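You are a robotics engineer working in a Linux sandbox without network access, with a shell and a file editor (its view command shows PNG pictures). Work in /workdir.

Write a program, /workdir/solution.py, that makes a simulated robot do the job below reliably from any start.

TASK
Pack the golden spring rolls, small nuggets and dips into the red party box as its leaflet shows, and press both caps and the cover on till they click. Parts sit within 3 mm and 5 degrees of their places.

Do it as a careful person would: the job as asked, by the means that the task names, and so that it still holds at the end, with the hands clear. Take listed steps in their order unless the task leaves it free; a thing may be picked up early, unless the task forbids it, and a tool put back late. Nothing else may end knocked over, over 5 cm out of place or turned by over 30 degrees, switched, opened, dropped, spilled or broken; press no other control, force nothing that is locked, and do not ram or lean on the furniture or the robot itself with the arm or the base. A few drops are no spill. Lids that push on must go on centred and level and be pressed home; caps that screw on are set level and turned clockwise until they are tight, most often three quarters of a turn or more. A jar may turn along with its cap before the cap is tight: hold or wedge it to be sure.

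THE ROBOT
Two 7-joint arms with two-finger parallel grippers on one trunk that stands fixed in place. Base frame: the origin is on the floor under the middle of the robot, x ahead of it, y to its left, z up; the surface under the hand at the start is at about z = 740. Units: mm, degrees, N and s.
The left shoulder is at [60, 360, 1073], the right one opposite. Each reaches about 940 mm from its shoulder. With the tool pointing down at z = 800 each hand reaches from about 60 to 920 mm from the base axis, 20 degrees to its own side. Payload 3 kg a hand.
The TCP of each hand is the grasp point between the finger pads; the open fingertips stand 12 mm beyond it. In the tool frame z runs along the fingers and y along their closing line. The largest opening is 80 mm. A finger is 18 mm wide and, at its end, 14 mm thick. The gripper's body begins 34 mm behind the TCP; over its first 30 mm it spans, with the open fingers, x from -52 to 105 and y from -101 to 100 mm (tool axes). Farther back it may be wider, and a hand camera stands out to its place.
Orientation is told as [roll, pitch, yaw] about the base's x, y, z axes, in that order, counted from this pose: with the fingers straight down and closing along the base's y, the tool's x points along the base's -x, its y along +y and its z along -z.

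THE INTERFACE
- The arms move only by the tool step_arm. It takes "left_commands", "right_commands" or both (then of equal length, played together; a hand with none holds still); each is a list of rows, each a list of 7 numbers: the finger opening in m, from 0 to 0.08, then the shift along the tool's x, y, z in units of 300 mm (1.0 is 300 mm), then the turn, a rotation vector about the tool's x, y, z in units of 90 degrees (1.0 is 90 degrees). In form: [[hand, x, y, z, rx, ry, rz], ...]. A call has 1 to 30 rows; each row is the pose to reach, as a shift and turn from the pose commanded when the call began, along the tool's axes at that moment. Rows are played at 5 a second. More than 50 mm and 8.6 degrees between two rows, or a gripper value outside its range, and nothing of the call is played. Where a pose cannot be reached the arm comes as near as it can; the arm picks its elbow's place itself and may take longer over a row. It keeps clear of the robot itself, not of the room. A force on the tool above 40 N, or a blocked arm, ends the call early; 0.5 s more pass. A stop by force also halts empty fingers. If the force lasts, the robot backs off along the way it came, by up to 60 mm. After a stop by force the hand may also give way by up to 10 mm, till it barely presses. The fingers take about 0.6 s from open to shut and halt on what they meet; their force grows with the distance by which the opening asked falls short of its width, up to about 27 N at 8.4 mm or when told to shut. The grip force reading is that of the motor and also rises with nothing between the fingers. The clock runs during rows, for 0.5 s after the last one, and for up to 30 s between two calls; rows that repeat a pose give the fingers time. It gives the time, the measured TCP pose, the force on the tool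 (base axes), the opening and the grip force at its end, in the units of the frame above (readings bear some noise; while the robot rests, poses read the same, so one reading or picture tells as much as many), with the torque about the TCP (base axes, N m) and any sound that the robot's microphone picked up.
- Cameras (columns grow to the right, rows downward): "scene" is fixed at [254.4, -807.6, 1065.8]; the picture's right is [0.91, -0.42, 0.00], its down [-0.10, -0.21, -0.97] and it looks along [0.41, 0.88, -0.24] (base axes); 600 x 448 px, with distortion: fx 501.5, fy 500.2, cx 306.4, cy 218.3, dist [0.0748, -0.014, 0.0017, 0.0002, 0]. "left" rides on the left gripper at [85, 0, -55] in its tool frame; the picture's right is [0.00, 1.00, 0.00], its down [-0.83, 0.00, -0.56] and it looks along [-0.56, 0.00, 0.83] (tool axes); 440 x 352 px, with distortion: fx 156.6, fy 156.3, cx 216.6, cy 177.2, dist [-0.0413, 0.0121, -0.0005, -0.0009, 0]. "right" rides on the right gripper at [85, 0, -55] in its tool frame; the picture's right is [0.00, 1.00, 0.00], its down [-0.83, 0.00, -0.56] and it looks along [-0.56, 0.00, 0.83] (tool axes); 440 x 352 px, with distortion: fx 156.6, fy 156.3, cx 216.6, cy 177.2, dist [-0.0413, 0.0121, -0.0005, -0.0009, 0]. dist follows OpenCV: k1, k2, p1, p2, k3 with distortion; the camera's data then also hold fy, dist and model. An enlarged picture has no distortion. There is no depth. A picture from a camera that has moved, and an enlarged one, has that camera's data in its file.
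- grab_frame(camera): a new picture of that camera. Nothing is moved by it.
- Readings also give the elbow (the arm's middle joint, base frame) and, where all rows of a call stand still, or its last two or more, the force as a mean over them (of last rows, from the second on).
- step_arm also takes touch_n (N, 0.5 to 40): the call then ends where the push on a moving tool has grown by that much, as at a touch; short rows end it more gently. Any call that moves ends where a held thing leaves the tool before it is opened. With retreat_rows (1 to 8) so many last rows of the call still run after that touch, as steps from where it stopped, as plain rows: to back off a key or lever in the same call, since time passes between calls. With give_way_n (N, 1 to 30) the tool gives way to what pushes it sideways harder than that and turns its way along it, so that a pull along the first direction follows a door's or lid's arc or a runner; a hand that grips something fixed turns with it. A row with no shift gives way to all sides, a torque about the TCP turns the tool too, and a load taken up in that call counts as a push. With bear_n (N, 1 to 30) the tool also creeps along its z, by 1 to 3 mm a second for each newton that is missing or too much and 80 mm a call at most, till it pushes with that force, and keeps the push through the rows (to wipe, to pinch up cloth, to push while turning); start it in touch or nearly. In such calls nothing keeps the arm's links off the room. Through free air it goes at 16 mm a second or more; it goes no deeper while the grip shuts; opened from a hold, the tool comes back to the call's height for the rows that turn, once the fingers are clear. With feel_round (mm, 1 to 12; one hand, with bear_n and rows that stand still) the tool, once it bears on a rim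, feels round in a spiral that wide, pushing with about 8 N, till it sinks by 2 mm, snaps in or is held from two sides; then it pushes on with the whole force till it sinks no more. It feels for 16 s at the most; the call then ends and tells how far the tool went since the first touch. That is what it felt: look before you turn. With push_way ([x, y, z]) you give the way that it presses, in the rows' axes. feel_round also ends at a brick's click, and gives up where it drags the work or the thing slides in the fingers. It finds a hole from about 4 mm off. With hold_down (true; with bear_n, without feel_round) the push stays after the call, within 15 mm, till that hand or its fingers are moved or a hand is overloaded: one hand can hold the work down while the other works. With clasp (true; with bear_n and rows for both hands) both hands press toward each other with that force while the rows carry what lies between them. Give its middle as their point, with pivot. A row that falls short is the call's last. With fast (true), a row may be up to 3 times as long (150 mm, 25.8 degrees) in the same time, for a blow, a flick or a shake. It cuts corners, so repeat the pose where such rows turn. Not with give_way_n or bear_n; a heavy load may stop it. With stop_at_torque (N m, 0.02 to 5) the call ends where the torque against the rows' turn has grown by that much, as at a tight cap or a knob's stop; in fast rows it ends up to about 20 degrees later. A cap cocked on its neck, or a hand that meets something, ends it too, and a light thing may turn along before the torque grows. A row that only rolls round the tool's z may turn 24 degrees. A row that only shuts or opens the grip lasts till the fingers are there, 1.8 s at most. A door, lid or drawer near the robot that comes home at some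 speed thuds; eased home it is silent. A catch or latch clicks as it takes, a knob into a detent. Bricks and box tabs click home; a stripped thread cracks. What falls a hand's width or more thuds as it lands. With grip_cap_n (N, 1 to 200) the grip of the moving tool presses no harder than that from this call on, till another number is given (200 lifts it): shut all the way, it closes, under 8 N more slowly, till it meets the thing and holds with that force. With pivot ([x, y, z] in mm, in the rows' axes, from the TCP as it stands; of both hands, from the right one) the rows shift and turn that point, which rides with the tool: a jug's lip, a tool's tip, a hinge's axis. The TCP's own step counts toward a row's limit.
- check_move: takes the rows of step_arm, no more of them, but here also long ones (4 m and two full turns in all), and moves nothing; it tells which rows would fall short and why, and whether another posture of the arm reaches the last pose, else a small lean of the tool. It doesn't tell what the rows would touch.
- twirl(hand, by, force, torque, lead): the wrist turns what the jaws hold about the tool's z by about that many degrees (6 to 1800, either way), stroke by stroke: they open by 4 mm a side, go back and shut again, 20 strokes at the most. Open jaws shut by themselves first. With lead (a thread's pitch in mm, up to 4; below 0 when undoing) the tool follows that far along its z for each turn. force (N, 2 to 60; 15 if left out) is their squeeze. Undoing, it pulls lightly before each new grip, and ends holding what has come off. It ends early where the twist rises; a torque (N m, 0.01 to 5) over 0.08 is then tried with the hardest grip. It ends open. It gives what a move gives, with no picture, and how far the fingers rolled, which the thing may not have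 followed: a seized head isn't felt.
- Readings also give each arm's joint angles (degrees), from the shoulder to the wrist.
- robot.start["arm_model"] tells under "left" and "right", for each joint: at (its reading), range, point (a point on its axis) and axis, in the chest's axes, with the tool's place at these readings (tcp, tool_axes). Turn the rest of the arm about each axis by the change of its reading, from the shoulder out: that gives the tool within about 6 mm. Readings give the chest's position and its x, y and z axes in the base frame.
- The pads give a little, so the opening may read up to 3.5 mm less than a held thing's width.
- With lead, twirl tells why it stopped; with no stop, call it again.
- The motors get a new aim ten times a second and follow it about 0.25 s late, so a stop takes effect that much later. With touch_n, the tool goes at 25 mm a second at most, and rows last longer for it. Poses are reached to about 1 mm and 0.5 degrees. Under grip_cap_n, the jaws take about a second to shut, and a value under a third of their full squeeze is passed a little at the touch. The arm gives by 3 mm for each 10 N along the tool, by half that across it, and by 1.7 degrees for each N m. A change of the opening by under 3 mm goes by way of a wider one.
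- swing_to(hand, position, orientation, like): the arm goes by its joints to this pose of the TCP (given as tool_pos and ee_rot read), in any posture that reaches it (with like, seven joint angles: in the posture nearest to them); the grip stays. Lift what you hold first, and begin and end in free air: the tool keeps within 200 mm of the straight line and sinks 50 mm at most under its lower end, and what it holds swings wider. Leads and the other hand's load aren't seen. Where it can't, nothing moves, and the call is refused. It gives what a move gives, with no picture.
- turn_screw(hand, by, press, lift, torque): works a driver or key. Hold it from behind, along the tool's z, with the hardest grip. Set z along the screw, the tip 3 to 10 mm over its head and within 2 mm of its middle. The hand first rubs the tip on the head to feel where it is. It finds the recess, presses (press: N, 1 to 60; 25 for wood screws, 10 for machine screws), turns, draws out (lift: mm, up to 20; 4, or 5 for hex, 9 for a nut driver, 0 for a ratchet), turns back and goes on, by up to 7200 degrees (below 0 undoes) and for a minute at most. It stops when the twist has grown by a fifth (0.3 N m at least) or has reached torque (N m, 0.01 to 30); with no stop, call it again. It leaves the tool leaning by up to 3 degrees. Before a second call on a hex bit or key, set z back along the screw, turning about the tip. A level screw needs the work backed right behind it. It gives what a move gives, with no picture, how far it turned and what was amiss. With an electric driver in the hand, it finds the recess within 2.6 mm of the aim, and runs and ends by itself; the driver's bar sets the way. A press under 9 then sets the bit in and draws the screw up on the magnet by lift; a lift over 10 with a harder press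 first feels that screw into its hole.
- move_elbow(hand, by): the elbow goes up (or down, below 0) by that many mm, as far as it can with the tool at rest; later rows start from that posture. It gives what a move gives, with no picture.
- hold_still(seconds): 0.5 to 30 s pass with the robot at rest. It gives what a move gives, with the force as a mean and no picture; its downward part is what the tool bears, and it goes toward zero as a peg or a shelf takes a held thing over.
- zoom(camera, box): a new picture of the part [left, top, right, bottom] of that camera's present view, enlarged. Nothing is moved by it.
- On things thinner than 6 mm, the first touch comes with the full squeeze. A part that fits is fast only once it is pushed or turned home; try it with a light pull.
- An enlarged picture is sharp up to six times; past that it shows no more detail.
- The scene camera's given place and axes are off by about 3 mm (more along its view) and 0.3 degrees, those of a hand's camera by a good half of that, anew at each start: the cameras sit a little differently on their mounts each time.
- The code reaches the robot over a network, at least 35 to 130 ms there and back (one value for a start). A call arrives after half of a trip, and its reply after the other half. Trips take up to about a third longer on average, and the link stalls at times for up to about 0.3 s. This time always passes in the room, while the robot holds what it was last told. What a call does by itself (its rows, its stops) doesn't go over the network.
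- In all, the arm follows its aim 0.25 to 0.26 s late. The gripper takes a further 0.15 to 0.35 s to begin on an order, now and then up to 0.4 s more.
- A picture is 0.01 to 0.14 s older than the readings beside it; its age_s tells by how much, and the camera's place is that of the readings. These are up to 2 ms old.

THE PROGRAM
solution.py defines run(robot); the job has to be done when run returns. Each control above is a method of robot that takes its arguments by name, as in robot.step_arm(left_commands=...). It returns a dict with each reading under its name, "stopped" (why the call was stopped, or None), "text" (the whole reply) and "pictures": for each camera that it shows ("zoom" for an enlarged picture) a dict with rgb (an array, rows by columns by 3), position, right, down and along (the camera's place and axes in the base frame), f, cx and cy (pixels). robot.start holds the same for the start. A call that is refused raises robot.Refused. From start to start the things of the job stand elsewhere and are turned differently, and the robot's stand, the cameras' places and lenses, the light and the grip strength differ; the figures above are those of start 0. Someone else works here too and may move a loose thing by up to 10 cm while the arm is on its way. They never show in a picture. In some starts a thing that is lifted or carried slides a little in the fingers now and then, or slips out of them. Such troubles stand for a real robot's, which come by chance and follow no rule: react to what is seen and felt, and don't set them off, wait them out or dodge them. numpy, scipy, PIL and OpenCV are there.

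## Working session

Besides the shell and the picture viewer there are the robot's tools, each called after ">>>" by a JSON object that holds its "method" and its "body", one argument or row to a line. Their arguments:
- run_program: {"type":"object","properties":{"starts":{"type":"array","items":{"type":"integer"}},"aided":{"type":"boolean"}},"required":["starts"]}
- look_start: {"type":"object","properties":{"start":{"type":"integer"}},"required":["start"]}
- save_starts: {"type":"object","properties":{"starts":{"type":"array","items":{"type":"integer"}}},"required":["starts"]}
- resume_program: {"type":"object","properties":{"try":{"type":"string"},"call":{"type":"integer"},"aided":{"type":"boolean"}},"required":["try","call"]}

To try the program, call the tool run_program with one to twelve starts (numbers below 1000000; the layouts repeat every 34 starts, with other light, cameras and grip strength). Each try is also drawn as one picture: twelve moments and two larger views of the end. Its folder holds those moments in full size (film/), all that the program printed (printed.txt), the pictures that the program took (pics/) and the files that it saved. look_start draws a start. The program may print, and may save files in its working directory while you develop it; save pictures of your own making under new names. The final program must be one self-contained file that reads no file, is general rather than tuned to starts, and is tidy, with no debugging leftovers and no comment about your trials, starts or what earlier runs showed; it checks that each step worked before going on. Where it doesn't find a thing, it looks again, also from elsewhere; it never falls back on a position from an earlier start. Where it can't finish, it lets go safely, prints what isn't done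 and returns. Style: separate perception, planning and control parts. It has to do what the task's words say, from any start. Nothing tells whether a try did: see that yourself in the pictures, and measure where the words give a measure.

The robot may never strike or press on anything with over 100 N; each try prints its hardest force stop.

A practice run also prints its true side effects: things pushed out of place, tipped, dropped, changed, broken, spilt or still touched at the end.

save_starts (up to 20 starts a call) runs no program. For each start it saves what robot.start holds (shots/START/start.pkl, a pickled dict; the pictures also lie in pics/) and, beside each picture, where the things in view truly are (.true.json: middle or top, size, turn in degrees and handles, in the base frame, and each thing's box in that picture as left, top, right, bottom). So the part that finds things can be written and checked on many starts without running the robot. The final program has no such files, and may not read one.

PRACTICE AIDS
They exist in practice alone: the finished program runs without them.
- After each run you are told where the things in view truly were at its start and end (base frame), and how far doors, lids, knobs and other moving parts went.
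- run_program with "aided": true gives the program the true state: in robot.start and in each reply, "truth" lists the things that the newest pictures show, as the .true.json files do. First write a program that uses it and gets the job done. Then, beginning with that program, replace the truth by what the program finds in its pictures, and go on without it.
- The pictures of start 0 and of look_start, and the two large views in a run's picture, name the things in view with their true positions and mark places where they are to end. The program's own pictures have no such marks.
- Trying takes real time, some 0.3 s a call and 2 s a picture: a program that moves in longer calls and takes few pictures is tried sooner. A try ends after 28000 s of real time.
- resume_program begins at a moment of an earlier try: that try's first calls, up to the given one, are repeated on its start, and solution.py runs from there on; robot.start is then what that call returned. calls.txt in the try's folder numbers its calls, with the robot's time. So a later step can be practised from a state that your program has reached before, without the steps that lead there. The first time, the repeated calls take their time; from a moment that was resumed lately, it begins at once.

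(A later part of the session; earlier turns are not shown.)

```bash
cd /workdir && cat src/c_parts.py src/e_plan.py
```

```text
# =====================================================================================
# Perception: the parts
# =====================================================================================
# A part's frame lies in the middle of its underside; the fingers close along its y axis.


def line_edge(start, end, high, channel, pitch=3.0):
    start, end = np.array(start, float), np.array(end, float)
    count = max(2, round(np.linalg.norm(end - start) / pitch))
    each = np.ones((count, 1))
    return Edge(np.linspace(start, end, count), each * unit(end - start), each * high, channel)


def arc_edge(radius, z, channel, towards=(1, 0), half=180.0):
    """An arc about the z axis, `half` degrees to both sides of a direction, with the channel higher inside."""
    angle = np.arctan2(towards[1], towards[0]) + np.radians(np.arange(-half + 2.5, half, 5))
    out = np.stack([np.cos(angle), np.sin(angle), 0 * angle], 1)
    return Edge(radius * out + (0, 0, z), np.cross((0, 0, 1), out), -out, channel)


def silhouette(outline, profile, eye):
    """Where a body ends as seen from the eye, from its widest outline and its (inset, height) profile."""
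    inset, height = np.array(profile, float).T
    options = outline.points[:, None] + inset[:, None] * outline.high[:, None] + height[:, None] * (0, 0, 1)
    rays = options - eye
    widest = ((rays * outline.high[:, None]).sum(-1) / np.minimum(rays[..., 2], -1)).argmax(1)
    return outline._replace(points=options[np.arange(len(options)), widest])


def rounded(depth, height, power=2.0):
    """Profile of a side that is rounded over its whole height."""
    level = np.sin(np.radians(np.linspace(-90, 90, 19)))
    return np.stack([depth * (1 - (1 - abs(level) ** power) ** (1 / power)), height * (1 + level) / 2], 1)


def sides(half_x, half_y, z, channel, corner, pitch=3.0, inward=True):
    """The two long and the two short sides of a rectangle, without its corners."""
    x, y, sign = half_x - corner, half_y - corner, -1 if inward else 1
    return ([line_edge((-x, s * half_y, z), (x, s * half_y, z), (0, sign * s, 0), channel, pitch) for s in (-1, 1)]
            + [line_edge((s * half_x, -y, z), (s * half_x, y, z), (sign * s, 0, 0), channel, pitch) for s in (-1, 1)])


def box_edges(eye):
    """The rim's inner edge, from the black inside to the red rim."""
    return sides(150, 85, 52, "red", 10, inward=False)


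def divider_edges(eye, channel):
    """The top's long edges, against the background or the divider's own face, and its ends."""
    faces = [line_edge((-79, s * 1.8, 44), (79, s * 1.8, 44), (0, -s, 0), "green" if s * eye[1] > 4 else channel)
             for s in (-1, 1)]
    corners = [(0, 3), (0, 41), (0.4, 42.5), (1.5, 43.6), (3, 44)]
    ends = [line_edge((s * 84.5, -0.9, 0), (s * 84.5, 0.9, 0), (-s, 0, 0), channel, 0.3) for s in (-1, 1)]
    return faces + [silhouette(end, corners, eye) for end in ends]


def rack_edges(eye, channel):
    """The rods, and the tops of the toothed plates that they join."""
    edges = []
    for s in (-1, 1):
        for x in (-70.3, 0, 70.3):
            for first, last in ((-52, -31), (-21, 21), (31, 52)):
                rod = line_edge((x + 1.25 * s, first, 1), (x + 1.25 * s, last, 1), (-s, 0, 0), channel, 2.0)
                edges.append(silhouette(rod, rounded(1.25, 2.5), eye))
        for y, inward in ((28.2, -s), (23.8, s)):
            top = line_edge((-77, s * y, 0), (77, s * y, 0), (0, inward, 0), channel, 2.0)
            top.points[:, 2] = np.interp(abs(wrap(top.points[:, 0], 38)), [2, 10], [18, 8])
            edges.append(top)
    return edges


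def on_wood_or_black(edges_of, channel):
    """A part's edge models for the table, where a hue sets it off, and for the box, where brightness does."""
    return partial(edges_of, channel=channel), partial(edges_of, channel="green")


# The six cuts of nugget and the four folds of roll: tenths of a mm from the middle to the outline, every
# 15 degrees. The rolls' outlines are shortened 3.5 times.
NUGGET_CUTS = (
    "239 249 248 229 231 201 175 189 215 222 234 237 246 231 197 191 205 197 191 171 195 216 215 245",
    "243 243 251 236 223 200 170 188 172 210 254 244 252 246 247 247 208 184 191 195 191 188 218 262",
    "263 245 251 254 242 200 181 157 182 216 222 215 248 241 224 197 190 202 199 207 228 241 226 209",
    "260 246 247 243 205 179 176 190 216 225 255 241 240 220 210 203 195 186 185 176 212 227 230 238",
    "237 245 252 243 253 191 187 202 229 257 248 229 226 256 197 180 165 187 205 208 201 205 256 252",
    "266 263 242 196 162 176 181 216 215 215 214 254 236 243 242 238 221 204 179 175 179 216 212 218",
)
ROLL_FOLDS = (
    "147 152 165 192 179 158 144 157 171 190 163 151 146 148 160 194 170 153 143 145 171 193 162 149",
    "137 142 157 183 165 140 138 139 177 181 158 144 137 139 154 186 159 144 133 148 161 185 154 140",
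    "141 147 164 190 178 156 150 152 168 187 164 147 141 145 162 191 181 152 151 147 168 190 162 145",
    "135 140 156 186 159 153 144 144 170 184 155 139 135 141 157 182 163 143 136 147 167 184 158 141",
)


def food_edges(radii, turn, stretch, height):
    """Edge model of a fried piece with this outline, as it lies or turned by half a turn."""
    angle = np.arange(0, 360, 15)
    corners = np.array(radii.split(), float) / 10 * np.exp(1j * np.radians(angle + turn))
    dense = np.interp(np.arange(0, 360, 3), angle, corners, period=360)
    points = np.stack([stretch * dense.real, dense.imag, 0 * dense.real], 1)
    along = unit(np.roll(points, -3, 0) - np.roll(points, 3, 0))
    outline = Edge(points, along, np.cross((0, 0, 1), along) * (stretch ** -0.5, 1, 1), "warm")
    return lambda eye: [silhouette(outline, rounded(12, height, 2.4), eye)]


def food_shapes(outlines, stretch, height):
    return tuple(food_edges(radii, turn, stretch, height) for radii in outlines for turn in (0, 180))


def cup_edges(eye):
    """Both edges of the white rim."""
    inner = arc_edge(23.5, 32, "blue")
    return [arc_edge(25.25, 32, "blue"), inner._replace(high=-inner.high)]


def cap_edges(eye):
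    """The top's edge: against the background, and against the cap's own skirt where that shows."""
    skirt = np.degrees(np.arccos(min(28.2 / max(np.hypot(*eye[:2]), 1), 1)))
    return [arc_edge(28.2, 10, "leafy", -eye, 180 - skirt), arc_edge(28.2, 10, "green", eye, 0.8 * skirt)]


def cover_edges(eye):
    """Both edges of the top of the red frame."""
    return sides(157, 92, 10.2, "ruddy", 14) + sides(148, 83, 10.2, "ruddy", 10, inward=False)


def frame(half_x, half_y, outer, inner):
    """Stamp test for the band that lies between two distances from a rectangle's outline."""
    return lambda x, y: (np.maximum(x - half_x, y - half_y) <= outer) & (np.maximum(x - half_x, y - half_y) > inner)


def oval(half_x, half_y, outer, inner):
    def inside(x, y, margin):
        return np.hypot(x / (half_x + margin), y / (half_y + margin)) <= 1
    return lambda x, y: inside(x, y, outer) & ~(inside(x, y, inner) & (inner > 0))


def rack_wires(x, y, half):
    return ((abs(y - 26) <= half) & (x < 78)) | ((np.minimum(x, abs(x - 70)) <= half) & (y < 54))


# size: length, width, height. shapes: the edge models that a part of this kind may have. proof: the share of a
# model's edges that must be found. rest: how far over the table such a part is laid out.
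# For the search: the colour, the height at which it shows, stamps of where it must and must not show,
# the map's grain, the turn after which the part looks alike (0 if round) and the least score of a find.
Part = namedtuple("Part", "name size shapes proof rest colour face on off grain period likeness")

BOX = Part("box", (340, 176, 52), (box_edges,), 0.6, 0,
           "is black", 52, frame(150, 85, 0, -9), frame(150, 85, 9, 0), 3.0, 180, 0.35)
DIVIDER = Part("divider", (169, 3.5, 44), on_wood_or_black(divider_edges, "gilt"), 0.6, 6,
               "is gold", 44, frame(84, 1.7, 0, -9), frame(84, 1.7, 8, 2.5), 1.5, 180, 0.35)
RACK = Part("rack", (156, 109, 18), on_wood_or_black(rack_edges, "pale"), 0.6, 0,
            "is steel", 9, lambda x, y: rack_wires(x, y, 2), lambda x, y: rack_wires(x, y, 12) & ~rack_wires(x, y, 6),
            1.5, 180, 0.25)
ROLL = Part("roll", (100, 29, 23), food_shapes(ROLL_FOLDS, 3.5, 23), 0.7, 4,
            "is food", 13, frame(49, 13, 0, -20), frame(49, 13, 9, 3), 2.0, 180, 0.5)
NUGGET = Part("nugget", (50, 39, 21), food_shapes(NUGGET_CUTS, 1, 21), 0.62, 4,
              "is food", 12, oval(24, 19, 0, 0), oval(24, 19, 9, 3), 1.5, 180, 0.55)
MUSTARD = Part("mustard dip", (50, 50, 32), (cup_edges,), 0.7, 0,
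               "is mustard", 27, oval(21, 21, 0, 0), oval(21, 21, 11, 3), 1.5, 0, 0.4)
CHILI = MUSTARD._replace(name="chili dip", colour="is chili")
CAP = Part("cap", (56, 56, 10), (cap_edges,), 0.7, 0,
           "is green", 8, oval(27, 27, 0, 0), oval(27, 27, 10, 4), 1.5, 0, 0.55)
COVER = Part("cover", (350, 184, 34), (cover_edges,), 0.6, 0,
             "is red", 11, frame(157, 92, 0, -9),
             lambda x, y: frame(157, 92, 12, 4)(x, y) | frame(157, 92, -13, -21)(x, y), 3.0, 180, 0.35)


def measure(views, part, guess, sigma=(10, 10, 0, 0, 0, 10), span=(4, 4, 0, 0, 0, 3), shapes=None, tolerance=0.8):
    """Fits a part near a guessed pose; gives the fit and the shape that suits best."""
    if span is not None:
        span = np.array(span) * (1, 1, 1, 1, 1, (part.period > 0) * max(250 / part.size[0], 1))
    sigma = np.array(sigma) * (1, 1, 1, 1, 1, part.period > 0)
    fits = [(fit_edges(views, shape, guess, sigma, span, tolerance), shape) for shape in shapes or part.shapes]
    return max(fits, key=lambda pair: pair[0].support)


def footing(part, height):
    """The level at which a part stands, from its measured height: as laid out, on the table, or on the tray."""
    level = TABLE + min((part.rest, 0, 4), key=lambda level: abs(height - TABLE - level) - (level == part.rest))
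    return level if height < level + 5 else height


def ring_end(view, box):
    """Positive if the cup rings lie toward the box's x, negative if they lie the other way."""
    def contrast(x):
        total = 0.0
        for y in (-42.5, 42.5):
            ring = [view.sample("green", view.project(apply(box @ pose(x, y), arc_edge(radius, 10, "").points)))
                    for radius in (15, 21, 23, 25, 27, 29)]
            total += np.median(ring[0] / np.min(ring[1:], 0))
        return total
    return contrast(118) - contrast(-118)


# =====================================================================================
# Planning
# =====================================================================================

SHOULDER = {"left": np.array([60, 360, 1073.0]), "right": np.array([60, -360, 1073.0])}
WRIST = {"left": -45.0, "right": 45.0}  # the hand's heading, counted from the arm's, in the middle of its range
PARKED = {"left": tool_at(430, 450, 1000), "right": tool_at(430, -450, 1000)}
POSTURE = [-13, -24, 0, 154, 0, 49, -13]  # the joints of a parked arm with its elbow up
RIM = TABLE + 52
CLEAR = 860.0  # at this height of the TCP, whatever is held passes over the box
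BACK = 872.0  # beyond this, a hand that grasps would brush the leaflet
WORKTOP = (np.array([695.0, 100.0]), np.array([325.0, 540.0]))  # middle and half size of the area that is searched
STATIONS = ((530, -250), (780, -250), (780, 100), (530, 100), (530, 440), (780, 440))  # from where it is surveyed

# height: of the TCP over the part's underside. opening: on the way in. force: the squeeze. width: the gap when held.
# let_go: the opening that frees it. stance: the opening at which the fingertips stand on it, if it can be slid.
Grip = namedtuple("Grip", "height opening force width let_go stance")
GRIPS = {
    DIVIDER: Grip(41, 14, 20, 3.5, 14, None),
    RACK: Grip(19, 66, 15, 55.9, 59.5, 38),
    ROLL: Grip(20, 34, 8, 27.7, 33, 0),
    NUGGET: Grip(19.5, 50, 8, 37.6, 46, 0),
    MUSTARD: Grip(36, 62, 8, 49.7, 53.2, 40),
    CHILI: Grip(36, 62, 8, 49.7, 53.2, 40),
    CAP: Grip(16, 68, 15, 55.8, 59.2, 0),
    COVER: Grip(29, 30, 25, 13.7, 30, None),
}
FOOD, LIDS = (ROLL, NUGGET), (CAP, COVER)
TAPS = [(0, 0)] + [tap for d in (1.8, 3.6) for tap in ((d, 0), (-d, 0), (0, d), (0, -d))]  # tried where a part catches

# The leaflet's steps, in the box's frame: x runs toward the end with the cup rings, z counts from the table.
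# A round part's turn only sets the way that the fingers come in. drop: how far over its place a part is let go,
# where the fingers have no room beside it.
Place = namedtuple("Place", "part x y z yaw drop", defaults=[0.0])
LEAFLET = (
    [Place(DIVIDER, x, 0, 4, 90) for x in (82, -32)]
    + [Place(RACK, -91.9, 0, 4, 90)]
    + [Place(ROLL, -91.9, y, 11.5, 0, drop) for y, drop in ((57, 34), (19, 16), (-19, 16), (-57, 34))]
    + [Place(NUGGET, x, y, 4, 90, 37) for y in (56.7, 0, -56.7) for x in (-2.6, 52.6)]
    + [Place(MUSTARD, 116.9, 42.5, 4, 146, 7), Place(CHILI, 116.9, -42.5, 4, 214, 7)]
    + [Place(CAP, 116.9, 42.5, 30, 146), Place(CAP, 116.9, -42.5, 30, 214)]
    + [Place(COVER, 0, 0, 44, 0)]
)


def seat_of(place, box):
    return box @ pose(place.x, place.y, place.z, place.yaw)


def misfit(offset):
    """How far a part is off its place, as a share of the 3 mm and 5 degrees that are allowed."""
    return max(np.hypot(*offset[:2, 3]) / 3, abs(yaw_of(offset)) / 5)


def bearing(side, point):
    """Heading from a shoulder to a point."""
    return float(np.degrees(np.arctan2(point[1] - SHOULDER[side][1], point[0] - SHOULDER[side][0])))


def winding(side, tool):
    """How far the last joint is turned from its middle at a tool pose; it can go 164 degrees either way."""
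    return wrap(yaw_of(tool) - bearing(side, tool[:3, 3]) - WRIST[side])


def stretch(side, tool):
    """Distance from the shoulder to the wrist at a tool pose."""
    axis = tool[:3, 2]
    flange = tool[:3, 3] - 207 * axis - SHOULDER[side]
    along = flange @ axis
    return float(np.hypot(along, np.linalg.norm(flange - along * axis) - 88))


def swivel(side, tool, elbow):
    """How far the elbow is swung out from its highest place, about the line from the shoulder to the wrist."""
    line = tool[:3, 3] - 207 * tool[:3, 2] - SHOULDER[side]
    bent, upright = unit(np.cross(line, [elbow - SHOULDER[side], (0, 0, 1)]))
    return float(np.degrees(np.arccos(np.clip(bent @ upright, -1, 1))))


def slack(side, tool):
    """How far the arm is from full stretch at a tool pose; below 0 where it cannot take the pose."""
    return -999.0 if abs(winding(side, tool)) > 157 else 712 - stretch(side, tool)


def route(side, start, goal):
    """Waypoints of a straight way, on which the hand turns the way round that its last joint allows."""
    def state(tool):
        lean = untwist(inv(pose(*tool[:3, 3], yaw_of(tool))) @ tool @ DOWN)[3:]
        return np.r_[tool[:3, 3], bearing(side, tool[:3, 3]) + WRIST[side] + winding(side, tool), lean]

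    def within_reach(tool):
        inward = unit(SHOULDER[side][:2] - tool[:2, 3])
        while stretch(side, tool) > longest:
            tool = shifted(tool, *inward)
        return tool

    a, b = state(start), state(goal)
    longest = max(700.0, stretch(side, start), stretch(side, goal)) + 0.1
    count = int(max(np.linalg.norm((b - a)[:3]) / 39, np.linalg.norm((b - a)[3:]) / 7.5)) + 1
    return [within_reach(pose(*s[:4]) @ twist([0, 0, 0, *s[4:]]) @ DOWN) for s in np.linspace(a, b, count + 1)[1:]]


def sight(point, heading, distance, slant, pitch):
    """Tool pose that puts the camera at a distance from a point, `slant` degrees behind its vertical."""
    eye = apply(pose(*point, heading), distance * np.array([-np.sin(np.radians(slant)), 0, np.cos(np.radians(slant))]))
    tool = tool_at(0, 0, 0, heading, pitch)
    return shifted(tool, *(eye - apply(tool, MOUNT[:3, 3])))


def plan_look(point, distance, favourite, heading=0.0):
    """The hand and the tool pose for as steep a view of a point as can be had."""
    for scale, (slant, pitch) in product((1, 1.5), ((0, 20), (8, 10), (18, 0), (28, 0), (38, -10), (48, -15))):
        tool = sight(point, heading, scale * distance / np.cos(np.radians(slant)), slant, pitch)
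        for side in sorted(SHOULDER, key=lambda side: side != favourite):
            if slack(side, tool) > 12 and overhang(tool) < 800:
                return side, tool
    return None


def plan_calibration(side, box):
    """Tool poses from which the box shows at different headings, distances and slants."""
    way = 1 if side == "right" else -1
    tools = [tool_at(*apply(box, (x, y, z)), heading, pitch) for x, y, z, heading, pitch in
             ((0, 0, 260, 0, 15), (0, 10, 130, 0, 15), (0, -20, 150, 0, -15), (20, 0, 190, -70 * way, 15),
              (20, 0, 190, 90 * way, 15), (200 * way, 0, 260, 0, 0))]
    return [tool for tool in tools if slack(side, tool) > 5]


def overhang(tool):
    """How far the hand's body stands out toward the back of the table, where the leaflet leans."""
    corners = apply(tool, [(-52, -45, -34), (-52, 45, -34), (0, -101, -34), (0, 101, -34), (105, 0, -34)])
    return (corners[:, 0] - 0.58 * (corners[:, 2] - TABLE)).max()


Transfer = namedtuple("Transfer", "side source grasp goal")


def plan_transfer(part, source, goal, lean=0.0, failed=()):
    """The hand and the grasp, in the part's frame, that take a part from one pose to another most easily.

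    A round part may be grasped from any side; the tool poses of failed grasps are avoided. A leaning grasp
    reaches farther; it keeps the part's heading.
    """
    turns = [(0, flip) for flip in (0, 180)]
    if not part.period:
        turns = [(yaw - flip - yaw_of(source), flip) for yaw in range(-180, 180, 10) for flip in (0, 180)]
    options = []
    for side in SHOULDER:
        for turn, flip in turns:
            start, grasp = source @ pose(yaw=turn), tool_at(0, 0, GRIPS[part].height + lean / 10, flip, lean)
            end = pose(*goal[:3, 3], yaw_of(start)) if lean else goal
            tools = [start @ grasp, end @ grasp]
            room = min(slack(side, shifted(tool, dz=dz)) for tool in tools for dz in (0, 60))
            first, last = (winding(side, tool) + WRIST[side] for tool in tools)
            ease = min(room, 40) - 0.05 * (abs(first) + abs(last - first)) - 2 * max(overhang(tools[0]) - 800, 0)
            tried = sum(apart(tool, tools[0]) < 10 and abs(wrap(yaw_of(tool) - yaw_of(tools[0]), 180)) < 25
                        for tool in failed)
            if room > 2:
                options.append(((room if lean else ease) - 50 * tried, Transfer(side, start, grasp, end)))
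    return max(options, key=lambda option: option[0])[1] if options else None


def plan_fetch(part, source, goal, failed):
    """A transfer with a leaning grasp, for a part that lies too far off for an upright one."""
    leans = (10, 15, 20, 25, 30) if source[0, 3] < BACK - 22 else (30,) if source[0, 3] < BACK else ()
    return next(filter(None, (plan_transfer(part, source, goal, lean, failed) for lean in leans)), None)


Stroke = namedtuple("Stroke", "side start goal opening")


def plan_draw(part, where):
    """A stroke of the leaning fingertips that draws a part from the back of the table toward a shoulder."""
    side = min(SHOULDER, key=lambda side: np.linalg.norm(where[:2, 3] - SHOULDER[side][:2]))
    facing = pose(*where[:3, 3], bearing(side, where[:3, 3]) + 180)
    stance = GRIPS[part].stance or 0
    start = facing @ tool_at(0 if stance else 0.4 * part.size[1], 0, part.size[2] + 15, 0, 40)
    return Stroke(side, start, shifted(start, *facing[:2, 0] * max(where[0, 3] - BACK + 10, 20)), stance)


def plan_nudge(part, start, goal):
    """A stroke of the upright fingertips that slides a part from one pose to another."""
    stance = GRIPS[part].stance
    touches = [tool_at(0, 0, part.size[2] + TIP, flip + (0 if stance else 90)) for flip in (0, 180)]
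    strokes = [Stroke(side, start @ touch, goal @ touch, stance) for side in SHOULDER for touch in touches]
    return max(strokes, key=lambda s: min(slack(s.side, s.start), 40) - 0.05 * abs(winding(s.side, s.start)))
```

```bash
cd /workdir && cat src/f_hand.py src/g_scout.py
```

```text
# =====================================================================================
# Control: one arm
# =====================================================================================


class Unfinished(Exception):
    """A step that could not be done."""


class Hand:
    """One arm with its gripper and camera."""

    def __init__(self, robot, side):
        self.robot, self.side = robot, side
        self.read(robot.start)
        self.aim = self.pose  # the commanded pose, from which a call's rows count
        self.opening = min(self.gap, 80.0)
        self.clicks = 0
        self.mount = MOUNT
        self.lens = robot.grab_frame(camera=side)["pictures"][side]
        self.balance = white_balance(self.lens["rgb"])

    def read(self, reply):
        self.pose = np.eye(4)
        self.pose[:3, :3] = Rotation.from_euler("xyz", reply[self.side + "_ee_rot"], degrees=True).as_matrix()
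        self.pose = shifted(self.pose @ DOWN, *reply[self.side + "_tool_pos"])
        self.gap = reply[self.side + "_finger_gap"]
        self.force = np.array(reply[self.side + "_force"])
        self.askew = (swivel(self.side, self.pose, reply[self.side + "_elbow"]) > 25
                      or abs(reply[self.side + "_joint angles"][2]) > 70)

    def row(self, goal):
        step = untwist(inv(self.aim) @ goal)
        return [self.opening / 1000, *(step[:3] / 300).tolist(), *(step[3:] / 90).tolist()]

    def play(self, path, **options):
        """Plays up to 30 poses; tells whether the arm went through to the last one."""
        reply = self.robot.step_arm(**{self.side + "_commands": [self.row(p) for p in path]}, **options)
        self.read(reply)
        self.clicks += any(line.startswith("heard") and "snap" in line for line in reply["text"].splitlines())
        short = "out of reach" in reply["text"] and abs(untwist(inv(self.pose) @ path[-1])).max() > 2
        through = not reply["stopped"] and not short
        self.aim = path[-1] if through and "bear_n" not in options else self.pose
        return through

    def move(self, *goals, step=40.0, opening=None, rest=1, **options):
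        """Goes through the goals in straight lines, at most `step` mm a row; tells whether it got there."""
        if opening is not None:
            self.opening = float(np.clip(opening, 0, 80))
        path, here = [], self.aim
        for goal in goals:
            change = untwist(inv(here) @ goal)
            count = int(max(np.linalg.norm(change[:3]) / step, np.linalg.norm(change[3:]) / 8.0)) + 1
            path += [here @ twist(change * k / count) for k in range(1, count + 1)]
            here = goal
        path += [here] * rest
        while path:
            turns = [np.linalg.norm(untwist(inv(self.aim) @ p)[3:]) for p in path[:30]]
            size = next((k for k, turn in enumerate(turns) if turn > 165), len(turns))
            if not self.play(path[:size], **options):
                return False
            path = path[size:]
        return True

    def travel(self, goal, **options):
        """Goes to a pose by way of a height at which nothing stands."""
        start, end = raised(self.aim, CLEAR), raised(goal, CLEAR)
        return self.move(start, *route(self.side, start, end), goal, rest=2, **options)

    def park(self):
        """Draws the hand back from the table and sets the elbow up, which wanders as the arm works."""
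        parked = PARKED[self.side]
        if apart(self.pose, parked) < 20 and not self.askew:
            return
        if not any(self.travel(parked) or apart(self.pose, parked) < 100 for _ in range(2)):
            raise Unfinished("the %s hand could not be drawn back" % self.side)
        self.read(self.robot.swing_to(hand=self.side, position=parked[:3, 3].tolist(), orientation=[0, 0, 0],
                                      like=POSTURE))
        self.aim = self.pose

    def rise(self):
        """Goes straight up, gently at first."""
        self.move(shifted(self.aim, dz=24), step=8, rest=0)
        self.move(raised(self.aim, CLEAR), rest=0)

    def settle(self, goal, within=0.45):
        """Takes out what is left of the arm's error at a goal in free air."""
        for _ in range(4):
            error = untwist(inv(self.pose) @ goal)
            if np.linalg.norm(error[:2]) < within and abs(error[2]) < 2 * within and np.linalg.norm(error[3:]) < 0.4:
                break
            self.aim = goal @ twist(-0.8 * error)
            self.move(goal)

    def descend(self, goal, height, beyond=0.0, touch=3.0, **options):
        """Comes straight down on a goal from a height over it, till it touches; gives how far short it ended."""
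        above = shifted(goal, dz=height)
        if not self.move(raised(self.aim, above[2, 3]), above, rest=2, **options):
            return np.inf
        self.settle(above)
        if self.move(shifted(goal, dz=-beyond), step=3, touch_n=touch) and not beyond:
            self.settle(goal)
        log('  descend', untwist(inv(goal) @ self.pose), self.force)  # DEV
        return self.pose[2, 3] - goal[2, 3]

    def press(self, clicks, limit):
        """Presses down, a little harder each time, till a further click is heard; tells whether one was."""
        for _ in range(20):
            if self.clicks > clicks or abs(self.force[2]) > limit:
                break
            self.move(shifted(self.aim, dz=-1.0), rest=2)
            log('    press', self.pose[:3, 3], self.force)  # DEV
        return self.clicks > clicks

    def wipe(self, goal):
        """Goes level to a goal while the fingertips bear lightly on what is under them; gives the height there."""
        step = max(apart(self.aim, goal) / 20, 1)
        self.move(at_height(goal, self.aim[2, 3]), step=step, rest=4, bear_n=4, push_way=(-self.aim[2, :3]).tolist())
        return self.pose[2, 3]

    def fingers(self, opening, **options):
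        if not self.move(opening=opening, rest=4, **options):
            self.move(rest=4)

    def look(self, at=None, zoom=1.0):
        """A picture, enlarged about a point if one is given."""
        if at is None:
            picture = self.robot.grab_frame(camera=self.side)["pictures"][self.side]
        else:
            whole = View(self.lens, self.pose, self.mount, self.gap, self.balance)
            size = np.array(whole.rgb.shape[1::-1])
            middle = np.clip(whole.project(at), size / zoom / 2, size - size / zoom / 2)
            box = np.round(np.r_[middle - size / zoom / 2, middle + size / zoom / 2]).astype(int).tolist()
            picture = self.robot.zoom(camera=self.side, box=box)["pictures"]["zoom"]
        return View(picture, self.pose, self.mount, self.gap, self.balance)

    def look_over(self, point, radius):
        """A picture that takes in a circle about a point."""
        zoom = np.linalg.norm(apply(self.pose, self.mount[:3, 3]) - point) / radius * 1.12
        return self.look(point, min(zoom, 5.0)) if zoom > 1.15 else self.look()


# =====================================================================================
# Control: looking for things
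# =====================================================================================

Piece = namedtuple("Piece", "part pose shape view")


class Scout:
    """Moves the hands' cameras to find and measure things, and keeps track of the box."""

    def __init__(self, robot):
        self.hands = {side: Hand(robot, side) for side in SHOULDER}
        self.hand = self.hands["right"]
        self.overview, self.surveys = [], 0
        self.leads = {}  # for each kind of part, the poses at which one may lie
        self.box = None
        self.packed = []

    def use(self, side):
        """Gives the table to one hand and parks the other."""
        self.hands["left" if side == "right" else "right"].park()
        self.hand = self.hands[side]
        if self.hand.askew:
            log('  ASKEW', side)  # DEV
            self.hand.park()
        return self.hand

    def face(self, point, distance, heading=0.0):
        """Brings a camera over a point; tells whether one could be brought there."""
        plan = plan_look(point, distance, self.hand.side, heading)
        return plan is not None and self.use(plan[0]).travel(plan[1], opening=80)

    def survey(self):
        """Takes pictures of the whole worktop, each time from other places."""
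        DEV['tag'] = 'survey'; log('SURVEY')  # DEV
        dx, dy = ((0, 0), (35, -60), (-35, 60))[self.surveys % 3]
        self.overview, self.leads = [], {}
        self.surveys += 1
        for x, y in STATIONS:
            point = np.array([x + dx, y + dy, TABLE + 10])
            self.hand = self.hands["right" if y < 0 else "left"]
            if self.face(point, 290):
                self.overview.append(self.hand.look_over(point, 200))

    def find_box(self):
        for _ in range(3):
            self.survey()
            for sighting in search(self.overview, BOX, TABLE, *WORKTOP, 2):
                self.face(sighting.pose[:3, 3], 300)
                DEV['tag'] = 'box'  # DEV
                view = self.hand.look()
                fit, _ = measure([view], BOX, sighting.pose, (10, 10, 8, 0, 0, 10), (12, 12, 0, 0, 0, 4), tolerance=2.0)
                log('box', sighting.score, p4(fit.pose), fit.support, ring_end(view, fit.pose))  # DEV
                if fit.support > 0.75:
                    self.box = at_height(fit.pose, TABLE) @ pose(yaw=180 * (ring_end(view, fit.pose) < 0))
                    return
        raise Unfinished("the box was not found")

    def calibrate(self, side):
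        """Finds how a hand's camera is mounted, from pictures of the box."""
        for _ in range(3):
            hand, views = self.use(side), []
            DEV['tag'] = 'cal'  # DEV
            for tool in plan_calibration(side, self.box):
                if hand.travel(tool, opening=80):
                    views.append(hand.look())
            if len(views) > 2:
                mount, fit = calibrate(views, self.box)
                log('mount', side, len(views), untwist(inv(MOUNT) @ mount), p4(fit.pose), fit.support)  # DEV
                if fit.support > 0.7:
                    hand.mount, self.box = mount, at_height(fit.pose, TABLE)
                    return
            self.find_box()
        raise Unfinished("the %s camera could not be calibrated" % side)

    def see_box(self):
        """Tells whether the box's pose is sure: a clear view measures it anew, a partial one can only confirm it."""
        view = self.hand.look()
        near, _ = measure([view], BOX, self.box, (3, 3, 0, 0, 0, 1.5), None)
        wide, _ = measure([view], BOX, self.box, (20, 20, 0, 0, 0, 8), (14, 14, 0, 0, 0, 5))
        fit = wide if wide.support > near.support + 0.05 else near
        log('  box', view.name, p4(inv(self.box) @ fit.pose), '%.2f %.2f' % (near.support, wide.support), fit.spread[[0, 1, 5]] * 10, versus(BOX, fit.pose))  # DEV
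        if fit.support > 0.7 and fit.spread[:2].max() < 0.15:
            self.box = fit.pose
            return True
        return fit.support > 0.55 and apart(fit.pose, self.box) < 2.5

    def follow_box(self):
        """Finds the box again from high above, with whatever the hand holds."""
        for heading in (0, 40, -40):
            self.hand.travel(sight(self.box[:3, 3], heading, 330, 8, 10))
            view = self.hand.look()
            for sighting in search([view], BOX, TABLE, self.box[:2, 3], np.array([130, 130])) + [Sighting(0, self.box)]:
                turn = 180 * (abs(wrap(yaw_of(sighting.pose) - yaw_of(self.box))) > 90)
                fit, _ = measure([view], BOX, sighting.pose @ pose(yaw=turn), span=(8, 8, 0, 0, 0, 3))
                log('  follow box', view.name, p4(inv(self.box) @ fit.pose), '%.2f' % fit.support, fit.spread[[0, 1, 5]] * 10, versus(BOX, fit.pose))  # DEV
                if fit.support > BOX.proof and fit.spread[:2].max() < 0.2:
                    self.box = fit.pose
                    return
        raise Unfinished("the box was lost from sight")

    def in_box(self, where):
        return (abs(apply(inv(self.box), where[:3, 3])[:2]) < (150, 85)).all()

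    def is_packed(self, where):
        return any(apart(seat_of(place, self.box), where) < 12 for place in self.packed)

    def look_closely(self, part, guess):
        """The part that lies near a guessed pose, or None."""
        middle, span = guess[:3, 3] + (0, 0, part.face), 25.0
        if not self.face(middle, 150 + part.size[0] / 3):
            return None
        DEV['tag'] = 'close ' + part.name  # DEV
        view = self.hand.look_over(middle, part.size[0] / 2 + span)
        for sighting in search([view], part, guess[2, 3], guess[:2, 3], np.array([span, span]), 2):
            fit, shape = measure([view], part, sighting.pose, (10, 10, 3, 0, 0, 10))
            log('  close', part.name, view.name, '%.2f' % sighting.score, p4(fit.pose), '%.2f' % fit.support, part.shapes.index(shape), versus(part, fit.pose))  # DEV
            if fit.support > part.proof and not self.is_packed(fit.pose):
                return Piece(part, fit.pose, shape, view)
        return None

    def look_around(self, part, where):
        """Looks for a part that has moved, near a pose, and puts what may be it first among the leads."""
        if self.face(np.r_[where[:2, 3], TABLE], 260):
            DEV['tag'] = 'around ' + part.name  # DEV
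            found = search([self.hand.look()], part, TABLE + part.rest, where[:2, 3], np.array([130, 130]), 6)
            found = sorted((sighting.pose for sighting in found), key=partial(apart, where))
            log('  around', part.name, [p4(f)[:2].tolist() for f in found])  # DEV
            self.leads[part] = found + self.leads.get(part, [])

    def find(self, part):
        """A part of this kind that is not packed yet."""
        for attempt in range(4):
            if attempt:
                self.survey()
                self.follow_box()
            if part not in self.leads:
                found = search(self.overview, part, TABLE + part.rest, *WORKTOP, 8)
                self.leads[part] = sorted((sighting.pose for sighting in found), key=self.in_box)
                log('sightings', part.name, [(round(float(s.score), 2), *p4(s.pose)[[0, 1]].tolist()) for s in found])  # DEV
            while self.leads[part]:
                guess = self.leads[part].pop(0)
                piece = None if self.is_packed(guess) else self.look_closely(part, guess)
                if piece:
                    return piece
        raise Unfinished("no %s was found" % part.name)

    def confirm(self, piece):
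        """Measures a part once more from where the hand is; gives its pose, or None if it is no longer there."""
        part, shapes, level = piece.part, [piece.shape], (3, 3, 0, 0, 0, 3)
        DEV['tag'] = 'over ' + part.name  # DEV
        views = [self.hand.look_over(piece.pose[:3, 3] + (0, 0, part.face), part.size[0] / 2 + 15), piece.view]
        fit, _ = measure(views, part, piece.pose, (3, 3, 3, 0, 0, 3), None, shapes)
        log('  over z', '%.1f' % fit.pose[2, 3], '%.2f' % fit.spread[2])  # DEV
        fit, _ = measure(views, part, at_height(fit.pose, footing(part, fit.pose[2, 3])), level, None, shapes)
        alone, _ = measure(views[:1], part, fit.pose, level, None, shapes)
        log('  over', views[0].name, p4(fit.pose), '%.2f' % fit.support, versus(part, fit.pose), 'alone %.2f' % alone.support, p4(inv(fit.pose) @ alone.pose))  # DEV
        return fit.pose if alone.support > 0.75 * part.proof and apart(alone.pose, fit.pose) < 2.5 else None

    def see_cup(self, seat):
        """A cap's seat, moved to where the cup is seen to stand, or None if no cup shows there."""
        view = self.hand.look_over(seat[:3, 3], 45)
        fit, _ = measure([view], MUSTARD, at_height(seat, TABLE + 4), span=(8, 8, 0, 0, 0, 0))
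        log('  cup', view.name, p4(inv(seat) @ fit.pose), '%.2f' % fit.support)  # DEV
        return at_height(fit.pose, seat[2, 3]) if fit.support > 0.6 else None

    def inspect(self, place):
        """How the part at a place is set off from it, or None if none is seen there."""
        part = place.part
        DEV['tag'] = 'check ' + part.name  # DEV
        for heading in (0, 45, -45):
            if not self.face(apply(seat_of(place, self.box), (0, 0, part.face)), 200, heading):
                continue
            if not self.see_box() and part is not COVER:
                self.follow_box()
                continue
            seat = seat_of(place, self.box)
            view = self.hand.look_over(apply(seat, (0, 0, part.face)), part.size[0] / 2 + 20)
            sightings = search([view], part, seat[2, 3], seat[:2, 3], np.array([16, 16]))
            guesses = [seat] + [sighting.pose for sighting in sightings]
            fit = max((measure([view], part, guess, span=(6, 6, 0, 0, 0, 4))[0] for guess in guesses),
                      key=lambda fit: fit.support)
            offset = inv(seat) @ fit.pose
            log('  CHECK', view.name, p4(offset), '%.2f' % fit.support, len(sightings), versus(part, seat, True))  # DEV
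            if fit.support > 0.75 * part.proof:
                return pose(*offset[:2, 3], 0, wrap(yaw_of(offset), part.period) if part.period else 0)
        return None
```

```bash
cd /workdir && cat src/h_pack.py src/dev.py src/x_drop.py src/x_res.py chk.sh
```

```text
# =====================================================================================
# Control: packing
# =====================================================================================

Hold = namedtuple("Hold", "hand part source offset")  # offset: the part's pose in the tool's frame


class Packer:
    """Takes the parts to their places, one by one, and checks each of them there."""

    def __init__(self, robot):
        self.scout = Scout(robot)
        self.hold = None
        self.vacant = []  # where on the tray food has been taken from
        self.failed = []  # tool poses of grasps that took nothing
        self.flaws = {}  # for a packed place, what is still amiss there

    def holding(self):
        """Whether a part is still between the fingers; one that has slipped out is given up."""
        if self.hold is not None and self.hold.hand.gap < 0.6 * GRIPS[self.hold.part].width:
            log('  LOST', self.hold.hand.gap, p4(self.hold.hand.pose))  # DEV
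            self.hold = None
        return self.hold is not None

    def clicks(self):
        return sum(hand.clicks for hand in self.scout.hands.values())

    def pick(self, piece, plan):
        """Takes a part up; tells whether it is in the hand."""
        part, grip = piece.part, GRIPS[piece.part]
        hand = self.scout.use(plan.side)
        over = plan.source @ plan.grasp @ pose(z=-60 - part.size[0] / 6)
        source = self.scout.confirm(piece) if hand.travel(over, opening=80) else None
        if source is None:
            return False
        if not part.period:
            source = pose(*source[:3, 3], yaw_of(plan.source))
        tool = source @ plan.grasp
        short = hand.descend(tool, 22, opening=grip.opening)
        if short < 3:
            hand.fingers(0, grip_cap_n=grip.force)
            log('  gap', hand.gap, hand.force)  # DEV
            if abs(hand.gap - grip.width) < 3.5:
                self.hold = Hold(hand, part, source, inv(shifted(tool, dz=short)) @ source)
                hand.rise()
                return self.holding()
            hand.fingers(grip.opening)
        log('  PICK FAILED', untwist(inv(tool) @ hand.pose), hand.force)  # DEV
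        self.failed.append(tool)
        hand.rise()
        return False

    def lower(self, seat, entry, drop=0.0):
        """Brings the held part down on a seat, or to `drop` over it; gives how far short it ended."""
        tool = shifted(seat, dz=drop) @ inv(self.hold.offset)
        return self.hold.hand.descend(tool, entry - drop - seat[2, 3], 0 if drop else 4)

    def let_go(self):
        hand, part, self.hold = self.hold.hand, self.hold.part, None
        hand.fingers(GRIPS[part].let_go)
        log('  let go', hand.gap, hand.force)  # DEV
        hand.rise()

    def set_down(self, where):
        """Stands the held part down outside the box."""
        self.hold.hand.travel(at_height(where @ inv(self.hold.offset), CLEAR))
        if self.holding():
            self.lower(where, where[2, 3] + 25)
            self.let_go()

    def drag(self, stroke, back=None):
        """Sets the fingertips on a part and slides it along under them; tells whether it lay flat.

        A roll that stands high has turned on its side: it is rolled along `back` instead, unless that lifts it more.
        """
        hand, flat = self.scout.use(stroke.side), False
        level = stroke.start[2, 3] + 1.5
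        if hand.travel(shifted(stroke.start, dz=15), opening=stroke.opening):
            if -4 < hand.descend(stroke.start, 15, 6, touch=2) < 10:
                first = hand.wipe(stroke.start)
                flat = back is None or first < level
                log('  drag start', untwist(inv(stroke.start) @ hand.pose), hand.force)  # DEV
                for goal in [stroke.goal] if flat else [shifted(stroke.start, *back * d) for d in range(2, 16, 2)]:
                    if not level < hand.wipe(goal) < first + 0.8:
                        break
                    log('  ROLL BACK', untwist(inv(stroke.start) @ hand.pose), hand.force)  # DEV
                log('  drag end', untwist(inv(stroke.goal) @ hand.pose), hand.force)  # DEV
        hand.rise()
        return flat

    def bring_near(self, piece):
        """Moves a part that lies too far off for an upright grasp nearer; gives the pose where it should be then."""
        part = piece.part
        if self.vacant and part is not COVER:
            spot = self.vacant[0] if part in FOOD else pose(*np.median(self.vacant, 0)[:3, 3])
            plan = plan_fetch(part, piece.pose, spot, self.failed)
            if plan:
                log('  fetch', plan.side, p4(plan.source), p4(plan.goal), untwist(plan.grasp @ DOWN))  # DEV
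                if self.pick(piece, plan):
                    self.set_down(plan.goal)
                return self.scout.hand.pose
        stroke = plan_draw(part, piece.pose)
        log('  draw', stroke.side, p4(stroke.start), p4(stroke.goal), slack(stroke.side, stroke.start))  # DEV
        self.drag(stroke)
        return stroke.goal

    def take(self, place):
        """Finds a part for a place and takes it up; tells whether it is in the hand."""
        piece = self.scout.find(place.part)
        plan = plan_transfer(place.part, piece.pose, seat_of(place, self.scout.box), failed=self.failed)
        log('plan', plan and (plan.side, p4(plan.source @ plan.grasp), p4(plan.goal @ plan.grasp)))  # DEV
        if plan and self.pick(piece, plan):
            return True
        self.scout.look_around(place.part, piece.pose if plan else self.bring_near(piece))
        return False

    def approach(self, place):
        """Brings the held part over its place; gives its seat as seen from there, or None."""
        scout, part = self.scout, place.part
        DEV['tag'] = 'hover ' + part.name  # DEV
        for from_afar in (part is COVER, True):  # from close by, the cover hides the box
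            if from_afar:
                scout.follow_box()
            seat = seat_of(place, scout.box)
            arrived = self.holding() and self.hold.hand.travel(at_height(seat @ inv(self.hold.offset), CLEAR))
            if not self.holding():
                return None
            if arrived and part is CAP:
                seat = scout.see_cup(seat)
                if seat is not None:
                    return seat
            elif arrived and (from_afar or scout.see_box()):
                log('  held', versus(part, self.hold.hand.pose @ self.hold.offset))  # DEV
                return seat_of(place, scout.box)
        return None

    def insert(self, seat, drop):
        """Lowers the held part into its seat, feeling about where it catches; tells whether it got home."""
        hand, part = self.hold.hand, self.hold.part
        for tap in TAPS:
            clicks = hand.clicks
            short = self.lower(seat @ pose(*tap), RIM + 9, drop)
            if not self.holding():
                return False
            if part in LIDS and short < 12:
                hand.press(clicks, 15)
                short = (hand.pose @ self.hold.offset)[2, 3] - seat[2, 3]
            if hand.clicks > clicks or short < (2 if part in LIDS else 7):
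                return True
            log('  CAUGHT', tap, short)  # DEV
        return False

    def put(self, place):
        """Sets the held part in its place, or else back where it was; tells whether it came down at its place."""
        hand, source = self.hold.hand, self.hold.source
        seat = self.approach(place)
        if seat is not None and self.insert(seat, place.drop):
            self.let_go()
            if place.part in FOOD:
                self.vacant.append(source)
            return True
        log('  PUT FAILED', self.holding(), p4(hand.pose))  # DEV
        if self.holding():
            self.set_down(source)
        elif apart(hand.pose, seat_of(place, self.scout.box)) < 20:
            return True
        self.scout.look_around(place.part, hand.pose)
        return False

    def align(self, place, flat=True):
        """Checks the part at a place and slides it true; tells whether it is there.

        A part that is not known to lie flat is felt as well.
        """
        offset, way = self.scout.inspect(place), 0
        for _ in range(5 if GRIPS[place.part].stance is not None else 0):
            if offset is None or (flat and misfit(offset) < 0.5):
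                break
            seat, way = seat_of(place, self.scout.box), -way or np.copysign(1, offset[1, 3])
            log('  NUDGE', p4(offset))  # DEV
            stroke = plan_nudge(place.part, seat @ offset, seat)
            flat = self.drag(stroke, way * seat[:2, 1] if place.part is ROLL else None)
            offset = self.scout.inspect(place)
        if offset is None or (place.part is DIVIDER and misfit(offset) > 1):
            self.scout.look_around(place.part, seat_of(place, self.scout.box))
            return False
        self.flaws.pop(place, None)
        if misfit(offset) > 0.9:
            self.flaws[place] = "lies %.1f mm and %.0f degrees off" % (np.hypot(*offset[:2, 3]), abs(yaw_of(offset)))
        elif not flat:
            self.flaws[place] = "does not lie flat"
        return True

    def press_home(self, place):
        """Presses with the fingertips on a lid that lies in its place but has not clicked."""
        seat = seat_of(place, self.scout.box)
        stroke = plan_nudge(place.part, seat, seat)
        hand, clicks = self.scout.use(stroke.side), self.clicks()
        log('  PRESS HOME')  # DEV
        if hand.travel(shifted(stroke.start, dz=20), opening=0):
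            own = hand.clicks
            if hand.descend(stroke.start, 20, 4) < 12:
                hand.press(own, 30)
        hand.rise()
        if self.clicks() == clicks:
            raise Unfinished("the %s did not click" % place.part.name)

    def pack(self, place):
        log('==', place.part.name, place[1:])  # DEV
        for _ in range(10):
            clicks = self.clicks()
            if not (self.take(place) and self.put(place)):
                continue
            if self.align(place, flat=place.part is not ROLL) or (place.part in LIDS and self.clicks() > clicks):
                if place.part in LIDS and self.clicks() == clicks:
                    self.press_home(place)
                self.scout.packed.append(place)
                return
        raise Unfinished("a %s could not be set in its place" % place.part.name)

    def review(self):
        """Checks once more what later parts may have pushed aside."""
        log('== review')  # DEV
        for place in [place for place in self.scout.packed if place.part in (*FOOD, CAP)]:
            if not self.align(place) and place.part is not CAP:
                self.scout.packed.remove(place)
                self.pack(place)

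    def work(self):
        self.scout.find_box()
        for side in ("right", "left"):
            self.scout.calibrate(side)
        for place in LEAFLET:
            if dev_skip(place): continue  # DEV
            if place.part is COVER:
                self.review()
            self.pack(place)

    def stand_back(self):
        """Sets down what is still held and takes both hands away."""
        if self.holding():
            self.set_down(self.hold.source)
        for hand in self.scout.hands.values():
            hand.park()

    def report(self):
        for place in LEAFLET:
            flaw = self.flaws.get(place) if place in self.scout.packed else "is not packed"
            if flaw:
                print("Not done: the %s at (%.0f, %.0f) in the box %s." % (place.part.name, place.x, place.y, flaw))


def run(robot):
    robot = Spy(robot)  # DEV
    packer = Packer(robot)
    for stage in (packer.work, packer.stand_back):
        try:
            stage()
        except (Unfinished, robot.Refused) as trouble:
            print("Stopped:", trouble)
    packer.report()


# ---- development harness
import pickle as _pk, time as _time
np.set_printoptions(precision=1, suppress=True, linewidth=200)
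DEV = dict(n=0, tag='', truth=[], t=0, call=0)
_logf = open('log.txt', 'w')
_jf = open('joints.txt', 'w')
def log(*a):
    print('[%d %.0f]' % (DEV['call'], DEV['t']), *a, file=_logf); _logf.flush()
class Spy:
    def __init__(s, r): s._r = r; s.start = r.start; s.Refused = r.Refused; DEV['truth'] = r.start.get('truth', [])
    def __getattr__(s, n):
        f = getattr(s._r, n)
        def g(**k):
            r = f(**k); DEV['call'] += 1
            DEV['t'] = r.get('t', DEV['t'])
            if r.get('pictures'): DEV['truth'] = r.get('truth', []); DEV['pic'] = list(r['pictures'].values())[0]
            for sd in ('left', 'right'):
                if sd + '_commands' in k or k.get('hand') == sd:
                    print(DEV['call'], sd, *r[sd + '_joint angles'], *r[sd + '_elbow'], *r[sd + '_tool_pos'], *r[sd + '_ee_rot'], n, file=_jf); _jf.flush()
            if n != 'check_move':
                odd = [l for l in r['text'].split('\n') if not l.startswith(('left_', 'right_', 'chest', 't: ', 'left joints', 'right joints', 'stops so far', 'hardest press', 'taken', 'truth')) and ' times; it has' not in l]
                odd = [o.replace('the force on the tool changed by as much as was asked; the commanded pose', 'TOUCH')[:40 if 'as much as was asked' in o else 220] for o in odd]
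                if odd: log('   !', odd)
            return r
        return g
_look = Hand.look
def _look2(self, *a, **k):
    v = _look(self, *a, **k); DEV['n'] += 1; v.name = 'v%03d' % DEV['n']
    pic = {k: x for k, x in DEV['pic'].items() if k != 'rgb'}
    _pk.dump(dict(pic=pic, tool=v.tool, mount=self.mount, gap=v.gap, side=self.side, tag=DEV['tag'], truth=DEV['truth'], call=DEV['call'], balance=self.balance, extra=DEV.pop('extra', None)), open(v.name + '.pkl', 'wb'))
    cv2.imwrite(v.name + '.png', DEV['pic']['rgb'][:, :, ::-1])
    return v
Hand.look = _look2
def tpose(t): return pose(*t['centre'], t['yaw'])
def truths(name): return [t for t in DEV['truth'] if name in t['name']]
def p4(T): return np.r_[T[:3, 3], yaw_of(T)].round(1)
_NAME = {'roll': 'spring', 'mustard dip': 'mustard', 'chili dip': 'chili', 'box': 'party box'}
def versus(part, T, full=False):
    c = [t for t in truths(_NAME.get(part.name, part.name)) if 'stand' not in t['name']]
    if not c: return 'T?'
    t = min(c, key=lambda t: np.linalg.norm(np.array(t['centre']) - T[:3, 3]))
    e = p4(inv(T) @ shifted(tpose(t), dz=-t['size'][2] / 2) @ pose(yaw=90 * (part in (DIVIDER, RACK)))); e[3] = wrap(e[3], 180) * (part.period > 0)
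    return 'T%s t%d' % (e, t['tilt'])
def dev_skip(place): return False

def run(robot):
    robot = Spy(robot)
    h = Hand(robot, 'left'); r = Hand(robot, 'right'); r.park()
    rng = np.random.default_rng(int(abs(robot.start['left_tool_pos'][0]) * 10))
    def truth(name): return [t for t in robot.grab_frame(camera='left')['truth'] if name in t['name'] and 'stand' not in t['name']]
    h.travel(tool_at(600, 200, 950, 0, 15), opening=80)
    b = truth('party box')[0]; box = pose(*b['centre'][:2], 740, b['yaw']); D = sorted(truth('divider'), key=lambda t: t['centre'][1])
    for t, x in zip(D, (82, -32)):
        G = tool_at(*t['centre'][:2], 787, wrap(t['yaw'] + 90, 180))
        h.travel(shifted(G, dz=30), opening=14); h.move(G, step=5); h.fingers(0, grip_cap_n=20); h.rise()
        S = box @ pose(x, 0, 4, 90); goal = tool_at(*S[:2, 3], CLEAR, wrap(yaw_of(S), 180))
        path = [h.aim] + route('left', h.aim, goal) + [goal] * 3
        k = int(rng.integers(0, len(path) - 2))
        rows = []
        for i, p in enumerate(path):
            h.opening = 0 if i < k else 14; rows.append(h.row(p))
        h.read(robot.step_arm(left_commands=rows)); h.aim = h.pose
        h.travel(tool_at(600, 200, 950, 0, 15), opening=80)
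        print('row', k, 'of', len(path), [(p4(inv(box) @ pose(*t['centre'], t['yaw'])).round().tolist(), t['tilt']) for t in truth('divider')])
    v = h.look()

def run(robot):
    robot = Spy(robot)
    p = Packer(robot); s = p.scout
    for h in s.hands.values(): h.rise()
    s.find_box()
    for side in ("right", "left"): s.calibrate(side)
    s.packed = list(LEAFLET[:FIRST]); p.vacant = [pose(*v, 744) for v in VACANT]
    try:
        for place in LEAFLET[FIRST:LAST]: p.pack(place)
    except Unfinished as e: print(e)
    p.stand_back()
#!/bin/bash
for r in /workdir/runs/$1*; do echo "## $r"; head -5 $r/printed.txt; grep -E "CAUGHT|LOST|FAILED|SURVEY|PRESS|reach|left the|thud|blocked|40 N" $r/log.txt | grep -v '^\[2 0\]' | cut -c1-150 | head -12
echo "snaps $(grep -c 'heard: snap' $r/log.txt) follows $(grep -c 'follow box' $r/log.txt) nudges $(grep -c NUDGE $r/log.txt) askew $(grep -c ASKEW $r/log.txt) draws $(grep -c '  draw' $r/log.txt) fetches $(grep -c '  fetch' $r/log.txt) arounds $(grep -c '  around' $r/log.txt)"
sed -n '/== review/,$p' $r/log.txt | python3 -c "
import sys,re,numpy as np
L=[l for l in sys.stdin if 'CHECK' in l or 'NUDGE' in l]; L=[l for l,n in zip(L,L[1:]+['']) if 'CHECK' in l and 'NUDGE' not in n]
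v=lambda s: [float(x) for x in re.findall(r'-?\d+\.?\d*',s)]
M=[re.search(r'v\d+ (\[.*?\]) (\S+) \d (?:T(\[.*?\]) t(\d+))?',l) for l in L]
if M:
  print('seen: max %.1f mm, min support %.2f'%(max(np.hypot(*v(m[1])[:2]) for m in M),min(float(m[2]) for m in M)),end=' ')
  T=[(np.hypot(*v(m[3])[:2]),abs(v(m[3])[3]),int(m[4])) for m in M if m[3] and np.hypot(*v(m[3])[:2])<15]
  print('true: max',np.max(T,0).round(1) if T else '')
"
done
```

```bash
cd /workdir && for r in runs/027*; do echo $r; cat $r/printed.txt; done; ls runs/027_start34; python3 -c "
import cv2,numpy as np,glob
ims=[cv2.imread(f) for f in sorted(glob.glob('runs/027_*/v001.png'))]
ims=[cv2.resize(i,None,fx=1.4,fy=1.4,interpolation=cv2.INTER_CUBIC) for i in ims]
cv2.imwrite('viz/d27.png',np.vstack([np.hstack(ims[:3]),np.hstack(ims[3:])]))
"
```

```text
runs/027_start34
row 9 of 12 [([-237.0, 32.0, 28.0, -21.0], 0), ([82.0, -1.0, 58.0, -1.0], 9)]
row 1 of 10 [([-203.0, 22.0, 20.0, 160.0], 90), ([82.0, -1.0, 58.0, -1.0], 9)]
runs/027_start37
row 8 of 12 [([-234.0, -21.0, 28.0, -4.0], 0), ([104.0, 1.0, 31.0, 65.0], 85)]
row 1 of 10 [([-174.0, -22.0, 5.0, -0.0], 81), ([105.0, 1.0, 31.0, 65.0], 85)]
runs/027_start39
row 0 of 12 [([-225.0, 103.0, 28.0, 3.0], 0), ([-195.0, 105.0, 28.0, 3.0], 0)]
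row 2 of 10 [([-179.0, 75.0, 17.0, 3.0], 43), ([-199.0, 104.0, 28.0, 3.0], 9)]
runs/027_start43
row 7 of 12 [([-223.0, 8.0, 28.0, 9.0], 0), ([55.0, 10.0, 31.0, 90.0], 90)]
row 0 of 9 [([-200.0, 27.0, 20.0, -139.0], 90), ([55.0, 10.0, 31.0, 90.0], 90)]
runs/027_start46
row 0 of 12 [([-223.0, 46.0, 28.0, -6.0], 0), ([-194.0, 41.0, 28.0, -6.0], 0)]
row 7 of 10 [([-12.0, 56.0, 33.0, -89.0], 91), ([-194.0, 41.0, 28.0, -6.0], 0)]
runs/027_start50
row 8 of 12 [([-237.0, 41.0, 28.0, -3.0], 0), ([72.0, 4.0, 30.0, 81.0], 90)]
row 7 of 10 [([-32.0, 0.0, 26.0, 0.0], 0), ([72.0, 4.0, 30.0, 81.0], 90)]
calls.txt
film
film.png
joints.txt
log.txt
pics
printed.txt
solution.py
v001.pkl
v001.png
```

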